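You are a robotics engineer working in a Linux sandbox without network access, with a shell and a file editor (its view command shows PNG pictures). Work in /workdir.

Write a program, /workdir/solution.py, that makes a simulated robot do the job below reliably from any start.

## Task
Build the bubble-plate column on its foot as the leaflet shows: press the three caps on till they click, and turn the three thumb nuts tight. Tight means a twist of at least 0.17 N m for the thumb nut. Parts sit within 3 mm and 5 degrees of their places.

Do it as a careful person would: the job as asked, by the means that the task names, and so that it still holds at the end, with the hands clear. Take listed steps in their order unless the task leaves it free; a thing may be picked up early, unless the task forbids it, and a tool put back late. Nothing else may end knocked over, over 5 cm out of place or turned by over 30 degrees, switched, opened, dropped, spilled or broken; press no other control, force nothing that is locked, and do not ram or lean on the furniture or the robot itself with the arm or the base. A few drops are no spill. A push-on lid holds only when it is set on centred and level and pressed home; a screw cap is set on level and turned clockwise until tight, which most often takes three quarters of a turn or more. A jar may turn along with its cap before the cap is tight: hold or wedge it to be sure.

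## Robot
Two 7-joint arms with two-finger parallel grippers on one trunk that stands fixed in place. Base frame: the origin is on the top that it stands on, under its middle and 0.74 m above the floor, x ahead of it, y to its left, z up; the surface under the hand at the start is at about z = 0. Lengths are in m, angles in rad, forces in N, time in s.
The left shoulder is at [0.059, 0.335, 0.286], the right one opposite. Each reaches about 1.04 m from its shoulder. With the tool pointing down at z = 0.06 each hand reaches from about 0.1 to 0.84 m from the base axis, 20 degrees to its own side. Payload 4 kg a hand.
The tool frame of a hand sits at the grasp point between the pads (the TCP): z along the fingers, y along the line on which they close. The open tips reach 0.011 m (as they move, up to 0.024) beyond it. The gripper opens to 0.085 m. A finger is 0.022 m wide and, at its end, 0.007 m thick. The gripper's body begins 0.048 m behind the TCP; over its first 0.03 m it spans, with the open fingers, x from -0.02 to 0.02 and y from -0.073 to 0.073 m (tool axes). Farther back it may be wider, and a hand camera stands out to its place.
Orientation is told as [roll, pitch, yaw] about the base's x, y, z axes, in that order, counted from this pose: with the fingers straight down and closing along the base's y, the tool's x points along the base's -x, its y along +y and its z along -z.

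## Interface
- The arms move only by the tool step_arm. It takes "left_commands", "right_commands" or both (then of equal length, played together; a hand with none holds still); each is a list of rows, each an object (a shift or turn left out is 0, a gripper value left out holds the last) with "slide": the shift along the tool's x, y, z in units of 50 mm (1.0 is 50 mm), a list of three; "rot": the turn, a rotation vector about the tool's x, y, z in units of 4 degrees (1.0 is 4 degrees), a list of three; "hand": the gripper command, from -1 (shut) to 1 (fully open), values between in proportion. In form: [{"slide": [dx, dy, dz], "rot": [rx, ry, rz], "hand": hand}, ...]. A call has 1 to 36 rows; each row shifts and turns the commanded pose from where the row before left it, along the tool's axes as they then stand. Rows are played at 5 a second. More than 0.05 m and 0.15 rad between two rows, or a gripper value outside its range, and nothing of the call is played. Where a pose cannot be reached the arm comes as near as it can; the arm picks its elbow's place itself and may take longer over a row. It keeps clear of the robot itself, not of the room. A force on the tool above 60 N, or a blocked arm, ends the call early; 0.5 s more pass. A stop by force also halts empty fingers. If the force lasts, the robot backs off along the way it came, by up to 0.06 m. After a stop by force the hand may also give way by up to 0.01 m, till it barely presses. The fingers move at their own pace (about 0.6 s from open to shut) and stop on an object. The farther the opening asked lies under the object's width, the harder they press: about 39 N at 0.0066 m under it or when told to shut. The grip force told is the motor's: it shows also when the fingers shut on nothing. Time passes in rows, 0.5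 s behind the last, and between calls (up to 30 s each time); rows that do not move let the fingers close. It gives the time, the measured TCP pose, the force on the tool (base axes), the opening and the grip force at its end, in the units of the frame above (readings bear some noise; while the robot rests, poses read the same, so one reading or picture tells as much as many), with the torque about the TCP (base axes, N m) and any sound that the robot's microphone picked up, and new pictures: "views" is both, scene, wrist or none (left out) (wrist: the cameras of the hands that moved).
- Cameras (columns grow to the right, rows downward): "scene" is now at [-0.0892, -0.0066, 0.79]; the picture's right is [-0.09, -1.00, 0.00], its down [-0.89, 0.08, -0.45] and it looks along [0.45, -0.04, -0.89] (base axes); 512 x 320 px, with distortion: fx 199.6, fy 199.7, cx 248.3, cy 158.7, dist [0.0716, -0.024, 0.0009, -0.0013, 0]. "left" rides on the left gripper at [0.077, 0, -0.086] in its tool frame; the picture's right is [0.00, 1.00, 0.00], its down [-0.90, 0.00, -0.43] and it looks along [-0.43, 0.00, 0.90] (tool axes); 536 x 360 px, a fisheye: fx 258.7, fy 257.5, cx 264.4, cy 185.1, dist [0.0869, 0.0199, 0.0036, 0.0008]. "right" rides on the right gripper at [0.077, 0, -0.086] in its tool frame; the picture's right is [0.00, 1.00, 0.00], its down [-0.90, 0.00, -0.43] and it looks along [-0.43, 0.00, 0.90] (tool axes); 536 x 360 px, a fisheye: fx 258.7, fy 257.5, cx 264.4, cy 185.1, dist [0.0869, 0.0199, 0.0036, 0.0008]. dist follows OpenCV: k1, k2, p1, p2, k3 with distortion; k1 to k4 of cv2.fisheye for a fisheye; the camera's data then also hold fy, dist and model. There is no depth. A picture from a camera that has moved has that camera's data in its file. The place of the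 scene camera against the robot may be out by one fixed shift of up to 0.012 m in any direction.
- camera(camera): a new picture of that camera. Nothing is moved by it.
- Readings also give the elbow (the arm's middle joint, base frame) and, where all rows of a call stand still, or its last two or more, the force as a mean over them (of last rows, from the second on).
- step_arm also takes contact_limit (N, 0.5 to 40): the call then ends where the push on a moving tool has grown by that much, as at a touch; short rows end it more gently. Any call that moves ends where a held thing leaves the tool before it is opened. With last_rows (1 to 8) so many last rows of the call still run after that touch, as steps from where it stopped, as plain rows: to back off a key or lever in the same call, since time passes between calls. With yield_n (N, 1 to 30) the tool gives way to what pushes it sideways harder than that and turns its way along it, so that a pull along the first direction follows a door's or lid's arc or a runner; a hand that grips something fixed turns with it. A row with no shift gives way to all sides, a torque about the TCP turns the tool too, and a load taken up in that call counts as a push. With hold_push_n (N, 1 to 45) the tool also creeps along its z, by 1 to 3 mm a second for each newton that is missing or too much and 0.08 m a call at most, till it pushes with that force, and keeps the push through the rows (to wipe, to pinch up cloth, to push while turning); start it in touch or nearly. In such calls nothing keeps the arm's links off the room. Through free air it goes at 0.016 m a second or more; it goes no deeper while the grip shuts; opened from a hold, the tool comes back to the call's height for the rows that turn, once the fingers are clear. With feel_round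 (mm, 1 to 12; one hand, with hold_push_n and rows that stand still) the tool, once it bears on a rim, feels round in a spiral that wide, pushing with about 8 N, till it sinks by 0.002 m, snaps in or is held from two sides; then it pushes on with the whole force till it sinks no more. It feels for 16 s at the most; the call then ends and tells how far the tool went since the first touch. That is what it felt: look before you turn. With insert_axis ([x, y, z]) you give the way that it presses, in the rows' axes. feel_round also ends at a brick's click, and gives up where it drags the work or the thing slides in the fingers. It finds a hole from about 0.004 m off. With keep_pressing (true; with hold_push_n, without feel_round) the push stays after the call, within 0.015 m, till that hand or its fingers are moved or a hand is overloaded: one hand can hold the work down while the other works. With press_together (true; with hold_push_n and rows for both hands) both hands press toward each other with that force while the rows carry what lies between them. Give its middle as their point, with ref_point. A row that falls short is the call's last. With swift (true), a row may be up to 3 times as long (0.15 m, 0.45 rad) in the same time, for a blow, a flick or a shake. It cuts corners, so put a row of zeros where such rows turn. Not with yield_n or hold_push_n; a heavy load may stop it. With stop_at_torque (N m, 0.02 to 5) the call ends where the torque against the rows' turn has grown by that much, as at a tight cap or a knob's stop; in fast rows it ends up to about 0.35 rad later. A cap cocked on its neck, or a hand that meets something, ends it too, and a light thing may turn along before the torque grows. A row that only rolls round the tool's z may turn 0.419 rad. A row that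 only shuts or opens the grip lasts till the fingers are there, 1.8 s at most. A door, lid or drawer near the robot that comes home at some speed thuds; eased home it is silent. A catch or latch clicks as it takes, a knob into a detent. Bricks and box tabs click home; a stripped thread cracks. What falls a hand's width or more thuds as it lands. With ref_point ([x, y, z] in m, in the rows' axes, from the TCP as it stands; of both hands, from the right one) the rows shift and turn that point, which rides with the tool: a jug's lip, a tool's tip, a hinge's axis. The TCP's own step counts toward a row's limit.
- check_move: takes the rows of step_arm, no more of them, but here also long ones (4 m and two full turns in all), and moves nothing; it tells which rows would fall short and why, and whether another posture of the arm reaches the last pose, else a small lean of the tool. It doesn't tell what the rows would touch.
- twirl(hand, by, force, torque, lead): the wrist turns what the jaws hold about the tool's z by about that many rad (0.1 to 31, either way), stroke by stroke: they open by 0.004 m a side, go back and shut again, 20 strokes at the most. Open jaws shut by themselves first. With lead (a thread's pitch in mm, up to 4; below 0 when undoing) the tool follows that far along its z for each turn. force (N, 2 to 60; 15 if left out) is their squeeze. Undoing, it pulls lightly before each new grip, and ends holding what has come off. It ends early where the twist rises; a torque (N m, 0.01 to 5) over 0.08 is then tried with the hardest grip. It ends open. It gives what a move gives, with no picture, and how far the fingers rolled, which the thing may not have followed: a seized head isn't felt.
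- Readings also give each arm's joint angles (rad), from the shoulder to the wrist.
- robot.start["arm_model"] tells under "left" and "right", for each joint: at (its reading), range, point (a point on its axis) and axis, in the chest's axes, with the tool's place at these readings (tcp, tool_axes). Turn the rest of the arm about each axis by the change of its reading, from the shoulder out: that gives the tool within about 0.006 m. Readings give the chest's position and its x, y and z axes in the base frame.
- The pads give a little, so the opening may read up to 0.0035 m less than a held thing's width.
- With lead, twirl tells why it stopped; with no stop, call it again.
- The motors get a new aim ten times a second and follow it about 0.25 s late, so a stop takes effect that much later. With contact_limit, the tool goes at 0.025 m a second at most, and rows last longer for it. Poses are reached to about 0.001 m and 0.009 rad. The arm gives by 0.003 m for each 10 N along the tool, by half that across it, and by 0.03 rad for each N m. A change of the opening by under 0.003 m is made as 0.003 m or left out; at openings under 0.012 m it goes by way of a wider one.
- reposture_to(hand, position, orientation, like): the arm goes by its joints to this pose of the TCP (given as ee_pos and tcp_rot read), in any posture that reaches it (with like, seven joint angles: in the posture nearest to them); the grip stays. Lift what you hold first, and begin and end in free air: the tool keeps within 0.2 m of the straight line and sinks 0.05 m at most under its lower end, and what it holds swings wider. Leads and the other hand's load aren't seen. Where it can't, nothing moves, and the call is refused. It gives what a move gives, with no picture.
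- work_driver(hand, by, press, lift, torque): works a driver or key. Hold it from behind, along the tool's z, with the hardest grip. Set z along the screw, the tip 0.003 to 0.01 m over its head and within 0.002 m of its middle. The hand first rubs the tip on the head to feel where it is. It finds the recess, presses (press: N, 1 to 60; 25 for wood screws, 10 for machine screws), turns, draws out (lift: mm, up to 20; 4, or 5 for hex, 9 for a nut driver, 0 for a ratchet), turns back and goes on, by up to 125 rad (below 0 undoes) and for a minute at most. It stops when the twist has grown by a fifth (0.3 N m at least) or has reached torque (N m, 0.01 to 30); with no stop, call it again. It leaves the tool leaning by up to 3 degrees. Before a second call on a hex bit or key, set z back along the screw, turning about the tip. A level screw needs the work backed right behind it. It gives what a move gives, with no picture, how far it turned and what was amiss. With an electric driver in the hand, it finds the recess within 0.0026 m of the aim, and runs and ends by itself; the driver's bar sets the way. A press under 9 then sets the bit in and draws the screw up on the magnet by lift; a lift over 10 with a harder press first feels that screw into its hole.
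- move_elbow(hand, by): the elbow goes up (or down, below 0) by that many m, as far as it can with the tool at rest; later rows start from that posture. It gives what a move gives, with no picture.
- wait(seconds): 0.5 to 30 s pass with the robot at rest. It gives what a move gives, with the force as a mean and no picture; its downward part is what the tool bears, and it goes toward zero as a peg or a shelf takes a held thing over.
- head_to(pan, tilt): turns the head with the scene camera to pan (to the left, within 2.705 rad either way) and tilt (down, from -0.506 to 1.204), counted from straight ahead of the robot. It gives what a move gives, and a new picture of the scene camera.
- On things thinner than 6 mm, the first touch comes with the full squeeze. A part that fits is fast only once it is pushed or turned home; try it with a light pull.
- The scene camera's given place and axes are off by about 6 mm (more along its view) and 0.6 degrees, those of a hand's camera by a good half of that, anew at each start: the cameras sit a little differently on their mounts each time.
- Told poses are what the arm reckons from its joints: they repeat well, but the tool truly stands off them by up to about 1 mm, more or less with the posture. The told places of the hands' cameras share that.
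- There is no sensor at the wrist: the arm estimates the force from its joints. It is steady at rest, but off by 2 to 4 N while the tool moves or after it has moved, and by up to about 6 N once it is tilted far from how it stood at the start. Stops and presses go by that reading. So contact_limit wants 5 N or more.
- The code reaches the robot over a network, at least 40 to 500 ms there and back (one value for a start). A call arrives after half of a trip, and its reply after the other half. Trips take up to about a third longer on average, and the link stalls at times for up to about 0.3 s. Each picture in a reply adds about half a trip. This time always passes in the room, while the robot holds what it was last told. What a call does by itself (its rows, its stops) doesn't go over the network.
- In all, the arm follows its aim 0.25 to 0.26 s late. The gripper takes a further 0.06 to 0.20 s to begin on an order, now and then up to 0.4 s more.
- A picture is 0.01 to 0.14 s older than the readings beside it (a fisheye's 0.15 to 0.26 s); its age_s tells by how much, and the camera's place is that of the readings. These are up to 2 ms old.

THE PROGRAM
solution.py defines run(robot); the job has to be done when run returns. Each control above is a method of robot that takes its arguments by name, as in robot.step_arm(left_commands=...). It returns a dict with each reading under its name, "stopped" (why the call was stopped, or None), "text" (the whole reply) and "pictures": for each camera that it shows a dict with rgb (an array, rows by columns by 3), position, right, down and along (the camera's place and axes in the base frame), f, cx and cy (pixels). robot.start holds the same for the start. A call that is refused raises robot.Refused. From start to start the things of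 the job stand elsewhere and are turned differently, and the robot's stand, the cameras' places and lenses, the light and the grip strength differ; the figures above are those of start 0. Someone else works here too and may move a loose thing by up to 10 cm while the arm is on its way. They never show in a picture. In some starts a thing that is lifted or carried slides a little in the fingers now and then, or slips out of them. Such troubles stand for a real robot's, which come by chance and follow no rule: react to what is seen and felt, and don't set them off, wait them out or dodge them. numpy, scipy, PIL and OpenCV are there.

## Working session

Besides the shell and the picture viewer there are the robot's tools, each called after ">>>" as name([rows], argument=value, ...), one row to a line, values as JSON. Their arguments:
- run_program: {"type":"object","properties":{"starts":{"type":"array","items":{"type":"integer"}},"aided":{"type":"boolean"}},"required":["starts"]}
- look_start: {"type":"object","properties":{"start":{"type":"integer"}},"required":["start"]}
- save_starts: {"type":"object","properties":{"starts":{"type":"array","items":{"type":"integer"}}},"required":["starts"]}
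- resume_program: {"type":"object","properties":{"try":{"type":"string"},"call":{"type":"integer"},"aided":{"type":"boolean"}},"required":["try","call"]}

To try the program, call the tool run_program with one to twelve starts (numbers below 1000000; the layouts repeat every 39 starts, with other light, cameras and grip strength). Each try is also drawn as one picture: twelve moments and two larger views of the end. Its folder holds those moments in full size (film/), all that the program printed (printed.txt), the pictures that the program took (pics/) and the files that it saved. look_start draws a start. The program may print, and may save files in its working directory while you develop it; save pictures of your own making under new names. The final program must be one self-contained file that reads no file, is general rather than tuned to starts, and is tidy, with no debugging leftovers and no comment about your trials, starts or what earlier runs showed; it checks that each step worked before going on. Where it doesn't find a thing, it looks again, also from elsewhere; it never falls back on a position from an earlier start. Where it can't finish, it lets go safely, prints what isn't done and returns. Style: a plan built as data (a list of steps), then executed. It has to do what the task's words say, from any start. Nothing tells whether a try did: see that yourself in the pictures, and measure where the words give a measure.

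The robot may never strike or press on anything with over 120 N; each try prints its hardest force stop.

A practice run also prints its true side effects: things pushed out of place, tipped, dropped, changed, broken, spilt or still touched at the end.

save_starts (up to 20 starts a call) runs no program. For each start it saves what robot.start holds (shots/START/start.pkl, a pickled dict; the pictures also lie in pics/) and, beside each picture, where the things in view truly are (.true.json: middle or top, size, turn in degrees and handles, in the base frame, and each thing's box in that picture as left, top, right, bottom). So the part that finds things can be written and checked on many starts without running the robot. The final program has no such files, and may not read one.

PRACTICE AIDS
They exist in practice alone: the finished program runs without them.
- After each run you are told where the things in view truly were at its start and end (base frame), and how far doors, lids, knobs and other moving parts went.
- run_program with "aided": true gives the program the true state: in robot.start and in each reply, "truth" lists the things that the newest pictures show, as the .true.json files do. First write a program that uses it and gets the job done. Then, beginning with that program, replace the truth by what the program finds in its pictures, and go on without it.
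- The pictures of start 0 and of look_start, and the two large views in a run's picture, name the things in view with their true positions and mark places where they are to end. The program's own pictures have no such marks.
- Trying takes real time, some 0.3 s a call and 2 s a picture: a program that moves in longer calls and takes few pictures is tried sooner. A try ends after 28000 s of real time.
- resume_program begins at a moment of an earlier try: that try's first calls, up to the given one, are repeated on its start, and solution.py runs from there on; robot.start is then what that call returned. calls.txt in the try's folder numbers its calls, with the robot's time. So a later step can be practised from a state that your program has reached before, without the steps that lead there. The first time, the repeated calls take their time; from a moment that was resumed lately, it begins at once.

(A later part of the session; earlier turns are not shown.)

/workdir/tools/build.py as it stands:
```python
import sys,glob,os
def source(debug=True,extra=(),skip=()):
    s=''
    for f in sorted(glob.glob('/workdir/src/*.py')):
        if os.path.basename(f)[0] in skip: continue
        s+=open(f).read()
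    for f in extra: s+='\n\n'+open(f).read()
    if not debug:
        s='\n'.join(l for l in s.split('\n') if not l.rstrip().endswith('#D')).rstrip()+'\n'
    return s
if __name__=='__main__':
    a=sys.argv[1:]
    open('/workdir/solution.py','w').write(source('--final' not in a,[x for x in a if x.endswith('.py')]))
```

```bash
cd /workdir && python3 tools/build.py && wc -l src/*.py solution.py && cat src/a_head.py src/b_hand.py
```

```text
    94 src/a_head.py
   266 src/b_hand.py
   130 src/c_view.py
   225 src/d_shapes.py
   232 src/e_find.py
   125 src/f_room.py
   225 src/g_world.py
   274 src/h_grasp.py
   193 src/i_steps.py
    83 src/j_run.py
    33 src/z_debug.py
  1880 solution.py
  3760 total
"""Builds the bubble-plate column on its foot: plate, pipe, three caps, glass, gasket, flange and three thumb nuts.

Lengths are in metres, angles in radians, poses are 4 x 4 matrices in the base frame.
"""
import itertools
from dataclasses import dataclass, field
from functools import cached_property, lru_cache

import cv2
import numpy as np
from scipy import ndimage
from scipy.spatial import cKDTree
from scipy.spatial.distance import cdist
from scipy.spatial.transform import Rotation

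MM = 0.001
DEG = np.pi / 180
TURN = 2 * np.pi
UP = np.array([0.0, 0.0, 1.0])


class Trouble(Exception):
    """A step did not work."""


# ---------------------------------------------------------------- geometry

def pose(position=(0, 0, 0), rotation=None):
    T = np.eye(4)
    T[:3, 3] = position
    if rotation is not None:
        T[:3, :3] = rotation
    return T


def rot(vector):
    return cv2.Rodrigues(np.asarray(vector, float))[0]


def rotvec(R):
    return Rotation.from_matrix(R[:3, :3]).as_rotvec()


def spin(angle):
    return pose(rotation=rot([0, 0, angle]))


def inverse(T):
    return pose(-T[:3, :3].T @ T[:3, 3], T[:3, :3].T)


def apply(T, points):
    return points @ T[:3, :3].T + T[:3, 3]


def shifted(T, shift):
    return pose(T[:3, 3] + shift, T[:3, :3])


def unit(vector):
    return vector / (np.linalg.norm(vector, axis=-1, keepdims=True) + 1e-12)


def polar(radius, angle, z=0.0):
    return np.array([radius * np.cos(angle), radius * np.sin(angle), z])


def wrap(angle, period=TURN):
    return (angle + period / 2) % period - period / 2


def lean_to(axis):
    """The rotation vector that takes the vertical to this axis by the shortest way."""
    hinge = np.cross(UP, axis)
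    if np.linalg.norm(hinge) < 1e-9:
        return np.array([0.0 if axis[2] > 0 else np.pi, 0.0, 0.0])
    return unit(hinge) * np.arctan2(np.linalg.norm(hinge), axis[2])


def tilt_of(T):
    return float(np.arccos(np.clip(T[2, 2], -1, 1)))


def yaw_of(T):
    """The turn of a pose about its own axis, once that axis is stood upright."""
    R = rot(-lean_to(T[:3, 2])) @ T[:3, :3]
    return float(np.arctan2(R[1, 0], R[0, 0]))


def apart(a, b):
    """The distance between two poses or points, seen from above."""
    a, b = (p[:2, 3] if np.ndim(p) == 2 else np.asarray(p)[:2] for p in (a, b))
    return float(np.linalg.norm(a - b))


# ---------------------------------------------------------------- the hand

DOWN = pose(rotation=np.diag([-1.0, 1.0, -1.0]))
CAMERA_MOUNT = pose([0.077, 0, -0.086], np.array([[0, 1, 0], [-0.9025, 0, -0.4307], [-0.4307, 0, 0.9025]]).T)
FULL_OPEN = 0.0851
WRIST = 0.3095
GIVE = 0.3 * MM
UPPER_ARM, FOREARM, LINK_RADIUS = 0.4208, 0.3143, 0.05
SHORTEST, LONGEST = 0.25, 0.718


def tip_reach(width):
    """How far the finger tips stand beyond the TCP at this opening."""
    return np.sqrt(0.0575 ** 2 - (width / 2 - 0.0057) ** 2) - 0.033


@lru_cache(maxsize=64)
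def hand_boxes(width):
    """The hand at this opening as boxes (lowest corner, highest corner) in tool axes."""
    w, t = width / 2 / MM, tip_reach(width) / MM
    knee = np.interp(w, [0, 10, 42.5], [60, 64, 70]), np.interp(w, [0, 10, 42.5], [-62, -68, -88])
    finger = [(11, w, w + 7, t - 38, t), (9, w, w + 13, t - 38, t - 6), (13.5, w - 1, w + 17, t - 50, t - 33)]
    for share in np.linspace(0, 1, 6):
        y, z = w + 26 + share * (knee[0] - 6 - w - 26), t - 45 + share * (knee[1] + 5 - t + 45)
        finger.append((13.5 + 4.5 * min(1, 2 * share), y - 10, y + 7, z - 7, z + 6))
        y, z = w + 6 + share * (7 - w), t - 43 + share * (-34 - t)
        finger.append((15 + 4.5 * min(1, 2 * share), y - 6, y + 6, z - 6, z + 6))
    boxes = [[(-x, y0, z0), (x, y1, z1)] for x, y0, y1, z0, z1 in finger]
    boxes += [[(-x, -y1, z0), (x, -y0, z1)] for x, y0, y1, z0, z1 in finger]
    boxes += [[(-15, -22, -65), (15, 22, -47)], [(-20, -knee[0], -100), (20, knee[0], -62)],
              [(-38, -38, -200), (38, 38, -98)], [(-57, -16, -118), (-30, 16, -79)],
              [(35, -46, -164), (81, 46, -139)], [(-46, -46, -360), (46, 46, -200)],
              [(35, -14, -125), (98, 14, -81)]]
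    return np.array(boxes) * MM


@lru_cache(maxsize=64)
def hand_corners(width):
    boxes = hand_boxes(width)
    return np.vstack([boxes[:, pick, [0, 1, 2]] for pick in itertools.product((0, 1), repeat=3)])


def gaps(points, boxes):
    """The distance from each point to the nearest of the boxes."""
    beyond = np.maximum(boxes[:, 0] - points[:, None], points[:, None] - boxes[:, 1])
    return np.sqrt((np.maximum(beyond, 0) ** 2).sum(2).min(1))


def behind_boxes(eye, rays, boxes):
    """Which of the rays from the eye meet a box before they end."""
    rays = np.where(np.abs(rays) < 1e-9, 1e-9, rays)
    hit = np.zeros(len(rays), bool)
    for low, high in boxes:
        a, b = (low - eye) / rays, (high - eye) / rays
        enter, leave = np.minimum(a, b).max(1), np.maximum(a, b).min(1)
        hit |= (enter < leave) & (enter > 0) & (enter < 1)
    return hit


def grown(boxes, margin):
    return boxes + np.array([[-margin], [margin]])


class Arm:
    """One arm, which keeps count of the pose that it was last told to take."""

    def __init__(self, robot, name, readings):
        self.robot, self.name, self.readings = robot, name, readings
        self.side = 1 if name == "left" else -1
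        self.shoulder = np.array([0.06, 0.33 * self.side, 0.286])
        self.aim = self.pose
        self.camera_fix = np.zeros(9)
        self.heard = []
        self.parked = False
        self.foot = None
        self.load = self.sighting = None

    def reading(self, key):
        return self.readings[f"{self.name}_{key}"]

    @property
    def pose(self):
        return pose(self.reading("ee_pos"), Rotation.from_euler("xyz", self.reading("tcp_rot")).as_matrix()) @ DOWN

    @property
    def width(self):
        return round(self.reading("grip_width"), 4)

    @property
    def borne(self):
        return self.reading("contact_force")[2]

    def call(self, control, **arguments):
        try:
            reply = getattr(self.robot, control)(**arguments)
        except self.robot.Refused as refusal:
            raise Trouble(f"{control} was refused: {refusal}") from None
        self.readings.update(reply)
        self.readings["stopped"] = reply.get("stopped")
        if reply.get("heard"):
            self.heard.append(str(reply["heard"]))
        trace(self, control, arguments, reply)  #D
        return reply

    def posture(self, T):
        """A tool pose as the wrist's distance and heading from the shoulder, the height, the roll and the lean."""
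        out = T[:3, 3] - WRIST * T[:3, 2] - self.shoulder
        heading = np.arctan2(out[1], out[0])
        turned = spin(-heading) @ T @ DOWN
        return np.array([np.hypot(*out[:2]), heading, T[2, 3], yaw_of(turned) % TURN, *lean_to(turned[:3, 2])[:2]])

    def from_posture(self, posture):
        distance, heading, height, roll, *lean = posture
        T = spin(heading) @ pose(rotation=rot([*lean, 0])) @ spin(roll) @ DOWN
        T[:2, 3] = (self.shoulder + polar(distance, heading) + WRIST * T[:3, 2])[:2]
        T[2, 3] = height
        return T

    def present_posture(self):
        posture = self.posture(self.aim)
        roll = np.pi - self.side * self.reading("joint angles")[6]
        posture[3] = roll + wrap(posture[3] - roll)
        return posture

    def joints(self, T):
        """Where the elbow and the wrist are at this tool pose, with the elbow up."""
        wrist = T[:3, 3] - WRIST * T[:3, 2]
        out = wrist - self.shoulder
        span = np.linalg.norm(out)
        bend = np.arccos(np.clip((span ** 2 + FOREARM ** 2 - UPPER_ARM ** 2) / (2 * span * FOREARM), -1, 1))
        return wrist - FOREARM * rot(unit(np.array([-out[1], out[0], 0])) * bend) @ out / span, wrist

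    def links(self, elbow, wrist):
        return np.vstack([np.linspace(self.shoulder, elbow, 9)[3:], np.linspace(elbow, wrist, 7)[1:]])

    def strain(self, T, most_roll=160 * DEG):
        """How near the arm is to the ends of its joints at this pose: 1 or more is out of reach."""
        elbow, wrist = self.joints(T)
        out, forearm = wrist - self.shoulder, unit(wrist - elbow)
        hinge = unit(np.cross(forearm, T[:3, 2]))
        twist = np.arccos(np.clip(hinge @ unit(np.array([-out[1], out[0], 0])), -1, 1))
        flex = np.arccos(np.clip(forearm @ T[:3, 2], -1, 1))
        roll = np.arccos(np.clip(-hinge @ T[:3, 1], -1, 1))
        return max((np.linalg.norm(out) - 0.485) / (LONGEST - 0.485), (0.485 - np.hypot(*out[:2])) / (0.485 - SHORTEST),
                   twist / (95 * DEG), abs(flex - 62 * DEG) / (54 * DEG), roll / most_roll,
                   abs(np.arctan2(out[1], out[0])) / (135 * DEG))

    def raised(self, posture, height):
        """This posture with the tool at least that high, and drawn in if it has to be."""
        if height <= posture[2]:
            return posture
        posture = np.r_[posture[:2], height, posture[3:]]
        rise = height + WRIST * np.cos(np.hypot(*posture[4:])) - self.shoulder[2]
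        posture[0] = np.clip(posture[0], SHORTEST + 0.01, np.sqrt((LONGEST - 0.015) ** 2 - rise ** 2))
        return posture

    def sweep(self, a, b):
        """Tool poses from one posture to another: this way never winds the wrist past its stop."""
        count = int(np.abs((b - a) * [1, max(a[0], b[0]), 1, 0.15, 0.3, 0.3]).max() / 0.012) + 1
        return [self.from_posture(posture) for posture in np.linspace(a, b, count + 1)[1:]]

    def line(self, goal, count=40):
        turn, shift = rotvec(inverse(self.aim) @ goal), goal[:3, 3] - self.aim[:3, 3]
        return [pose(self.aim[:3, 3] + shift * share, self.aim[:3, :3] @ rot(turn * share))
                for share in np.linspace(0, 1, count + 1)[1:]]

    def rows(self, path, stride):
        """Rows that follow the path from the present aim, each at most one stride long."""
        rows, at = [], self.aim
        for T, following in zip(path, path[1:] + [None]):
            if following is not None:
                further = inverse(at) @ following
                if np.linalg.norm(further[:3, 3]) <= stride and np.linalg.norm(rotvec(further)) <= 0.14:
                    continue
            step = inverse(at) @ T
            shift, turn = step[:3, 3], rotvec(step)
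            parts = int(max(np.linalg.norm(shift) / stride, np.linalg.norm(turn) / 0.14) * 0.999) + 1
            rows += [{"slide": (rot(-turn * i / parts) @ shift / parts / 0.05).tolist(),
                      "rot": (turn / parts / (4 * DEG)).tolist()} for i in range(parts)]
            at = T
        return rows

    def play(self, rows, **options):
        """Plays the rows; tells why they were stopped, if they were."""
        for first in range(0, len(rows), 36):
            reply = self.call("step_arm", **{f"{self.name}_commands": rows[first:first + 36]}, **options)
            if reply["stopped"]:
                self.aim = self.pose
                return reply["stopped"]
        return None

    def follow(self, path, stride=0.04, width=None, **options):
        rows = self.rows(path, stride)
        if width is not None:
            rows[0]["hand"] = self.opening(width)
        self.aim = path[-1]
        return self.play(rows, **options)

    def go(self, goal, stride=0.02, width=None, **options):
        """Moves straight through free air and comes to rest at the goal."""
        stopped = self.follow(self.line(goal), stride, width, **options)
        if stopped:
            raise Trouble(f"the {self.name} arm was {stopped}")
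        self.settle(goal)

    def settle(self, goal):
        for last in (False, False, True):
            self.rest()
            miss = inverse(goal) @ self.pose
            far, turned = np.linalg.norm(miss[:3, 3]), np.linalg.norm(rotvec(miss))
            if far < (4 if last else 1.8) * MM and turned < (2 if last else 0.9) * DEG:
                return
            self.aim = self.pose
            if last or far > 0.04 or turned > 20 * DEG or self.follow(self.line(goal), 0.01):
                raise Trouble(f"the {self.name} arm does not get to its aim")

    def creep(self, goal, stride=2 * MM, force=8):
        """Moves gently to a goal close by, and takes out on the way what the arm has missed its last aim by."""
        self.aim = self.pose
        if self.touch(goal, stride, force) and np.linalg.norm((self.pose - goal)[:3, 3]) > 2.5 * MM:
            raise Trouble(f"something is in the way of the {self.name} hand")
        note(f"      crept {np.round((goal - self.pose)[:3, 3] / MM, 1)} {np.round(rotvec(inverse(self.pose) @ goal) / DEG, 2)}")  #D

    def touch(self, goal, stride=1 * MM, force=6):
        """Moves straight toward the goal until something bears on the tool; tells whether anything did."""
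        stopped = self.follow(self.line(goal), stride, contact_limit=force)
        self.rest()
        return stopped is not None

    def push(self, force, **options):
        """Presses straight down with this force."""
        self.play([{}] * 8, hold_push_n=force, insert_axis=(-self.pose[2, :3]).tolist(), **options)
        self.aim = self.pose

    def ease(self, idle):
        """Takes the push off the tool; idle is the upward force that it read when it was free."""
        self.rest()
        self.aim = self.pose
        self.follow([shifted(self.aim, GIVE * max(0.0, self.borne - idle - 2) * UP)], 3 * MM)
        self.rest()
        self.aim = self.pose

    def raise_elbow(self):
        elbow, wrist = self.joints(self.pose)
        if np.linalg.norm(self.reading("elbow") - elbow) > 0.07:
            try:
                self.call("move_elbow", hand=self.name, by=0.25)
            except Trouble:
                pass

    def rest(self):
        self.call("wait", seconds=0.5)

    @staticmethod
    def opening(width):
        return float(np.clip(2 * width / FULL_OPEN - 1, -1, 1))

    def grip(self, width):
        self.play([{"hand": self.opening(width)}])

    def picture(self):
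        picture = self.robot.camera(camera=self.name)["pictures"][self.name]
        trace_view(self, picture)  #D
        return View(picture, self, self.pose, self.width)
```

```bash
cd /workdir && cat src/c_view.py src/d_shapes.py
```

```text
# ---------------------------------------------------------------- pictures

class View:
    """A picture with its camera. A hand's picture also knows the tool's pose and the fingers' opening."""

    def __init__(self, picture, arm=None, tool=None, width=None):
        self.lens, self.arm, self.tool, self.width = picture, arm, tool, width
        self.rgb = picture["rgb"].astype(np.float32)
        self.size = np.array(self.rgb.shape[1::-1])

    def camera(self, fix=None):
        if self.arm is None:
            return pose(self.lens["position"], np.array([self.lens[axis] for axis in ("right", "down", "along")]).T)
        fix = self.arm.camera_fix if fix is None else fix
        return self.tool @ CAMERA_MOUNT @ pose(fix[:3], rot(fix[3:6]))

    @property
    def eye(self):
        return self.camera()[:3, 3]

    def project(self, points, fix=None):
        lens, k = self.lens, self.lens["dist"]
        local = apply(inverse(self.camera(fix)), points)
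        across = np.hypot(local[..., 0], local[..., 1]) + 1e-12
        angle = np.arctan2(across, local[..., 2])
        if lens["model"] == "fisheye":
            radius = angle * np.polyval([k[3], k[2], k[1], k[0], 1], angle ** 2)
        else:
            slope = np.tan(np.minimum(angle, 1.05))
            radius = slope * np.polyval([k[1], k[0], 1], slope ** 2)
        focal, centre = np.array([lens["f"], lens["fy"]]), np.array([lens["cx"], lens["cy"]])
        if self.arm is not None:
            fix = self.arm.camera_fix if fix is None else fix
            focal, centre = focal * (1 + fix[6]), centre + fix[7:9]
        return local[..., :2] * (radius / across)[..., None] * focal + centre

    def within(self, pixels):
        return ((pixels > 2) & (pixels < self.size - 3)).all(-1)

    def shows(self, points, pixels):
        """Which of the points are in the picture and not behind the hand."""
        seen = self.within(pixels)
        back = inverse(self.tool)
        eye = apply(back, self.eye)
        low = seen & (pixels[..., 1] > 175)
        fingers = grown(hand_boxes(round(self.width, 3))[:-5], 0.8 * MM)
        seen[low] = ~behind_boxes(eye, apply(back, points[low]) - eye, fingers)
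        return seen

    @cached_property
    def tensor(self):
        smooth = cv2.GaussianBlur(self.rgb, (0, 0), 0.7)
        dx, dy = (cv2.Sobel(smooth, cv2.CV_32F, *order, scale=0.125) for order in ((1, 0), (0, 1)))
        return (dx * dx).sum(2), (dx * dy).sum(2), (dy * dy).sum(2)

    @cached_property
    def noise(self):
        """The steepness that the picture's grain alone makes."""
        xx, _, yy = self.tensor
        return 2.0 * np.sqrt(np.percentile(xx + yy, 40))

    @cached_property
    def grain(self):
        """For each pixel, the direction across its edge at the double angle; short where there is no edge."""
        xx, xy, yy = self.tensor
        return np.dstack([xx - yy, 2 * xy]) / (cv2.dilate(xx + yy, np.ones((3, 3))) + self.noise ** 2)[..., None]

    @cached_property
    def tint(self):
        """For each pixel, how much warmer and how much greener than the blue mat it is. Shade hardly changes this."""
        logs = np.log(cv2.GaussianBlur(self.rgb, (0, 0), 0.8) + 6)
        warm = logs[..., 0] - logs[..., 2]
        tint = np.dstack([warm, logs[..., 1] - logs[..., 0] + 0.6 * warm])
        lit = tint[self.rgb.sum(2) > 120]
        mat = np.median(lit[lit[:, 0] <= np.percentile(lit[:, 0], 15)], axis=0)
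        for _ in range(4):
            mat = np.median(lit[np.linalg.norm(lit - mat, axis=1) < 0.1], axis=0)
        return tint - mat


def sample(image, pixels, order=cv2.INTER_LINEAR):
    """The image's values at a grid of pixels."""
    return cv2.remap(image, pixels.astype(np.float32), None, order, borderMode=cv2.BORDER_REPLICATE)


def ground(low, high, pitch, z=0.0):
    """A level grid of points, indexed by row (y) and column (x)."""
    x, y = np.meshgrid(*(np.arange(a, b, pitch) for a, b in zip(low[:2], high[:2])))
    return np.dstack([x, y, np.full_like(x, z)])


@dataclass
class Table:
    """The mat. Its frame lies in the middle of the edge along the wall, with x pointing into the wall."""
    frame: np.ndarray
    depth: float
    length: float

    def to_wall(self, points):
        return -apply(inverse(self.frame), points)[..., 0]

    def margin(self, points):
        """How far the points lie inside the mat's edges."""
        x, y, _ = np.moveaxis(apply(inverse(self.frame), points), -1, 0)
        return np.minimum(np.minimum(-x, x + self.depth), self.length / 2 - np.abs(y))


def find_table(view):
    """The mat is the large blue area; the wall is the wood beyond one of its long edges."""
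    points = ground((-1.0, -1.3), (1.6, 1.3), 0.01)
    pixels = view.project(points)
    seen, warm = view.within(pixels), sample(view.tint, pixels)[..., 0]
    blue = ndimage.binary_opening(seen & (warm < 0.16) & (sample(view.rgb, pixels).sum(2) > 120), iterations=3)
    labels, count = ndimage.label(blue)
    areas = np.bincount(labels.ravel())[1:]
    if count == 0 or areas.max() < 2000:
        return None
    mat = np.isin(labels, 1 + np.flatnonzero(areas > 0.1 * areas.max()))
    centre, (length, depth), angle = cv2.minAreaRect(points[mat][:, :2].astype(np.float32))
    if length < depth:
        length, depth, angle = depth, length, angle + 90

    def warmth(table):
        beyond = seen & (table.to_wall(points) < -0.03) & (table.margin(points) > -0.25)
        return np.median(warm[beyond]) if beyond.any() else 0.0

    return max((Table(pose([*centre, 0]) @ spin((angle + side) * DEG) @ pose([depth / 2, 0, 0]), depth, length)
                for side in (90, -90)), key=warmth)


# ---------------------------------------------------------------- the things

class Shape:
    """A thing's form in millimetres, standing on z = 0.

    tubes: (x, y, inner radius, outer radius, bottom, top);
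    rims: (x, y, radius, height, 1 if it shows only from above, -1 if only from below, else 0);
    panels: (middle, half of one side, half of the other). It looks the same again after a turn by the period.
    """

    def __init__(self, name, colour, tubes=(), rims=(), panels=(), period=0.0, pitch=3 * MM):
        self.name, self.colour, self.period = name, colour, period
        self.tubes = np.reshape(tubes, (-1, 6)) * MM
        self.rims = np.reshape(rims, (-1, 5)) * MM
        self.panels = np.reshape(panels, (-1, 3, 3)) * MM
        self.skin = self.surface(pitch)
        self.height = self.skin[:, 2].max()
        self.radius = np.hypot(*self.skin[:, :2].T).max()
        self.middle = np.array([0, 0, self.height / 2])

    def surface(self, pitch):
        def span(low, high):
            return np.linspace(low, high, int(np.ceil((high - low) / pitch)) + 1)

        points = []
        for x, y, inner, outer, bottom, top in self.tubes:
            rings = [(outer, z) for z in span(bottom, top)] + [(r, top) for r in span(inner, outer)[:-1]]
            points += [circle([x, y, z], r, pitch)[0] for r, z in rings]
        for middle, u, v in self.panels:
            a, b = np.meshgrid(*(span(-length, length) / length for length in np.linalg.norm([u, v], axis=1)))
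            points.append(middle + a.reshape(-1, 1) * u + b.reshape(-1, 1) * v)
        return np.vstack(points)

    def edges(self, eye, pitch):
        """Points and directions of the lines that an eye at this place can expect to see."""
        curves = [circle([x, y, z], radius, pitch) for x, y, radius, z, face in self.rims if face * (eye[2] - z) >= 0]
        for x, y, _, outer, bottom, top in self.tubes:
            distance = np.hypot(eye[0] - x, eye[1] - y)
            if top - bottom > 8 * MM and distance > 1.5 * outer:
                for side in (1, -1):
                    foot = polar(outer, np.arctan2(eye[1] - y, eye[0] - x) + side * np.arccos(outer / distance))
                    curves.append(segment(foot + [x, y, bottom], foot + [x, y, top], pitch))
        for middle, u, v in self.panels:
            if np.cross(u, v) @ (eye - middle) > 0:
                for a, b in ((u, v), (-u, v), (v, u), (-v, u)):
                    curves.append(segment(middle + a - b, middle + a + b, pitch))
        curves.append((np.zeros((0, 3)), np.zeros((0, 3))))
        return np.vstack([curve[0] for curve in curves]), np.vstack([curve[1] for curve in curves])

    def hides(self, points, eye):
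        """Which of the points lie behind this form."""
        hidden = np.zeros(len(points), bool)
        rays, skin = eye - points + 1e-9, 0.2 * MM
        for x, y, inner, outer, bottom, top in self.tubes if self.colour != "clear" else ():
            a, b = (bottom + skin - points[:, 2]) / rays[:, 2], (top - skin - points[:, 2]) / rays[:, 2]
            enter, leave = np.maximum(np.minimum(a, b), 0), np.minimum(np.maximum(a, b), 1)
            start, way = points[:, :2] - [x, y], rays[:, :2]
            nearest = np.minimum(np.maximum(-(start * way).sum(1) / (way * way).sum(1), enter), leave)
            radii = [np.hypot(*(start + share[:, None] * way).T) for share in (nearest, enter, leave)]
            hidden |= (enter < leave) & (radii[0] < outer - skin) & (np.maximum(*radii[1:]) > inner + skin)
        for middle, u, v in self.panels:
            normal = unit(np.cross(u, v))
            share = (middle - points) @ normal / (rays @ normal)
            met = points + share[:, None] * rays - middle
            hidden |= (share > 0.003) & (share < 1) & (np.abs(met @ u) < u @ u) & (np.abs(met @ v) < v @ v)
        return hidden


def circle(centre, radius, pitch):
    angles = np.linspace(0, TURN, max(10, int(TURN * radius / pitch)), endpoint=False)
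    cos, sin, zero = np.cos(angles), np.sin(angles), 0 * angles
    return centre + radius * np.c_[cos, sin, zero], np.c_[-sin, cos, zero]


def segment(start, end, pitch):
    shares = np.linspace(0, 1, max(3, int(np.linalg.norm(end - start) / pitch)) + 2)[1:-1, None]
    return start + shares * (end - start), np.tile(unit(end - start), (len(shares), 1))


def thrice(radius, first, *rest):
    return [(*polar(radius, first + i * TURN / 3)[:2], *rest) for i in range(3)]


def centred(*rows):
    return [(0, 0, *row) for row in rows]


ROD_CIRCLE, RISER_CIRCLE = 54.0, 20.5
RING_RIMS = centred((33.75, 48, 1), (62.6, 48, 1))
RING = Shape("ring", "steel", centred((33.75, 62.6, 41.5, 48)), RING_RIMS)
FOOT = Shape("foot", "steel",
             centred((33.75, 62.6, 41.5, 48), (33.75, 38, 8, 41.5)) + thrice(ROD_CIRCLE, 0, 0, 2.9, 48, 135),
             RING_RIMS, [[(0, 0, 8), (69.5, 0, 0), (0, 69.5, 0)]], TURN)
PLATE = Shape("plate", "copper",
              centred((6.7, 63, 0, 2.5), (31.8, 33.3, 2.5, 7.5)) + thrice(RISER_CIRCLE, 60 * DEG, 3.5, 4.3, 2.5, 18.5),
              centred((63, 2.5, 1), (6.7, 2.5, 1), (31.8, 7.5, 1), (63, 0, -1), (6.7, 0, -1))
              + thrice(ROD_CIRCLE, 0, 3.7, 2.5, 1) + thrice(ROD_CIRCLE, 0, 3.7, 0, -1)
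              + thrice(RISER_CIRCLE, 60 * DEG, 3.5, 18.5, 1), period=TURN / 3)
PIPE = Shape("pipe", "copper", centred((5.3, 6.2, 0, 48), (6.2, 8.5, 18, 21)),
             centred((5.3, 48, 1), (6.2, 48, 0), (8.5, 21, 1), (8.5, 18, -1), (6.2, 0, 0), (5.3, 0, -1)))
CAP = Shape("cap", "copper", centred((0, 9.6, 0, 18), (0, 8.2, 18, 21)), centred((8.5, 21.2, 0), (9.6, 0, 0), (8.6, 0, -1)))
GLASS = Shape("glass", "clear", centred((34, 37.5, 0, 70)),
              centred((34, 70, 1), (37.5, 70, 0), (37.5, 0, 0), (34, 0, -1)))
GASKET = Shape("gasket", "red", centred((30.2, 40, 7, 10), (30.2, 33, 0, 7)),
               centred((40, 10, 1), (30.2, 10, 1), (30.2, 0, 0), (40, 7, -1), (33, 0, -1)))
FLANGE = Shape("flange", "brass", centred((16, 63, 0, 4), (16, 17.5, 4, 36)),
               centred((63, 4, 1), (16, 36, 1), (17.5, 36, 0), (63, 0, -1), (16, 0, -1))
               + thrice(ROD_CIRCLE, 0, 3.6, 4, 1) + thrice(ROD_CIRCLE, 0, 3.6, 0, -1), period=TURN / 3)
NUT = Shape("nut", "brass", centred((2.8, 11.7, 6, 16), (2.8, 6, 0, 6)),
            centred((11.65, 16, 1), (2.75, 16, 1), (11.7, 6, 0), (6, 0, 0), (2.8, 0, -1)))
PARTS = {PLATE: 1, FLANGE: 1, GASKET: 1, GLASS: 1, NUT: 3, CAP: 3, PIPE: 1}
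LEAFLET = Shape("leaflet", "paper", panels=[[(0, 0, 132), (96, 0, 132), (0, 210, 0)]], period=TURN, pitch=8 * MM)
TRUNK = Shape("trunk", "steel", [(0, 0, 0, 50, 0, 85), (-5, 0, 19, 19, 85, 760), (60, 330, 0, 47, 0, 290),
                                 (60, -330, 0, 47, 0, 290)],
              panels=[[(-22, 0, z), (98, 0, 0), (0, 27, 0)] for z in (85, 98, 111)], pitch=8 * MM)


@dataclass(eq=False)
class Thing:
    shape: Shape
    pose: np.ndarray
    support: float = 0.0

    @property
    def middle(self):
        return apply(self.pose, self.shape.middle)

    @property
    def skin(self):
        return apply(self.pose, self.shape.skin)

    def hides(self, points, eye):
        back = inverse(self.pose)
        return self.shape.hides(apply(back, points), apply(back, eye))


# ---------------------------------------------------------------- fitting forms to pictures

def outline(thing, view, others=(), spacing=2.0):
    """The thing's edges that the view shows: points in the thing's own axes, their pixels and their normals there."""
    eye = view.eye
    pitch = spacing * np.linalg.norm(eye - thing.middle) / view.lens["f"]
    local, tangents = thing.shape.edges(apply(inverse(thing.pose), eye), pitch)
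    points = apply(thing.pose, local)
    pixels = view.project(points)
    seen = view.shows(points, pixels)
    for screen in (thing, *others):
        seen[seen] = ~screen.hides(points[seen], eye)
    along = unit(view.project(apply(thing.pose, local[seen] + 1e-5 * tangents[seen])) - pixels[seen])
    return local[seen], pixels[seen], along[:, ::-1] * [1, -1]


def scan(thing, views, shifts, others=()):
    """How well the pictures' edges agree with the thing's, for each of these shifts of it."""
    total, count = np.zeros(len(shifts)), 0
    for view in views:
        local, _, normals = outline(thing, view, others, 3.0)
        if len(local) > 3:
            local, normals = local[::len(local) // 80 + 1], normals[::len(local) // 80 + 1]
            doubled = np.c_[normals[:, 0] ** 2 - normals[:, 1] ** 2, 2 * normals.prod(1)]
            total += (sample(view.grain, view.project(apply(thing.pose, local) + shifts[:, None])) * doubled).sum((1, 2))
            count += len(local)
    return total / max(count, 1)


def nearest_edges(view, pixels, normals, reach):
    """How far along its normal each pixel is from the best edge within reach, and whether there is one."""
    steps = np.arange(-reach - 2, reach + 2.1, 0.25)
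    line = pixels[:, None] + normals[:, None] * steps[:, None]
    aside = (normals[:, ::-1] * [0.8, -0.8])[:, None]
    profile = sum(sample(view.rgb, line + side * aside, cv2.INTER_CUBIC) for side in (-1, 0, 1)) / 3
    slope = 4 * np.linalg.norm(ndimage.gaussian_filter1d(profile, 2.4, axis=1, order=1), axis=2)
    before, at, after = slope[:, :-2], slope[:, 1:-1], slope[:, 2:]
    steps = steps[1:-1]
    merit = (at > before) & (at >= after) & (np.abs(steps) <= reach) & (at > view.noise)
    merit = merit * np.sqrt(at) * np.exp(-0.7 * (steps / reach) ** 2)
    best = np.arange(len(pixels)), merit.argmax(1)
    bend = np.minimum(before[best] - 2 * at[best] + after[best], -1e-6)
    return steps[best[1]] + np.clip(0.125 * (before[best] - after[best]) / bend, -0.2, 0.2), merit[best] > 0


def refine(thing, views, leeway, others=(), reaches=(4, 2.5, 1.5, 1.5), axes=None, arm=None):
    """Moves a thing till its edges lie on the pictures', within a leeway of three shifts and three turns.

    With an arm, that arm's camera is calibrated too. The result's support is the share of its edges that were found.
    """
    frame = pose(thing.middle, axes)
    leeway = np.r_[leeway, CAMERA_LEEWAY if arm else []]
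    free = np.flatnonzero(leeway)
    state = np.r_[np.zeros(6), arm.camera_fix if arm else []]

    def placed(x):
        return frame @ pose(x[:3], rot(x[3:6])) @ inverse(frame) @ thing.pose

    def misses(x):
        return np.concatenate([((view.project(apply(placed(x), local), x[6:] if arm else None) - found) * normals).sum(1)
                               for view, local, found, normals in matches])

    for reach in reaches:
        matches, expected = [], 0
        for view in views:
            local, pixels, normals = outline(Thing(thing.shape, placed(state)), view, others)
            if len(local):
                offsets, found = nearest_edges(view, pixels, normals, reach)
                matches.append((view, local[found], (pixels + normals * offsets[:, None])[found], normals[found]))
                expected += len(local)
        if sum(len(match[1]) for match in matches) < 8:
            return Thing(thing.shape, thing.pose)
        miss = misses(state)
        slopes = np.array([misses(state + 1e-6 * np.eye(len(state))[i]) - miss for i in free]).T / 1e-6
        step, prior = np.zeros(len(free)), leeway[free] ** -2.0
        for scale in reach * np.array([0.5, 0.4, 0.3, 0.25, 0.25, 0.25]):
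            weights = EDGE_WEIGHT / (1 + ((miss + slopes @ step) / scale) ** 2)
            step = -np.linalg.solve(slopes.T @ (slopes * weights[:, None]) + np.diag(prior),
                                    slopes.T @ (weights * miss) + prior * state[free])
        state[free] += step
        if arm:
            arm.camera_fix = state[6:].copy()
    return Thing(thing.shape, placed(state), np.exp(-(misses(state) / 0.7) ** 2).sum() / expected)


CAMERA_LEEWAY = [4 * MM] * 3 + [0.6 * DEG] * 3 + [0.01, 2.0, 2.0]
EDGE_WEIGHT = 1.0
```

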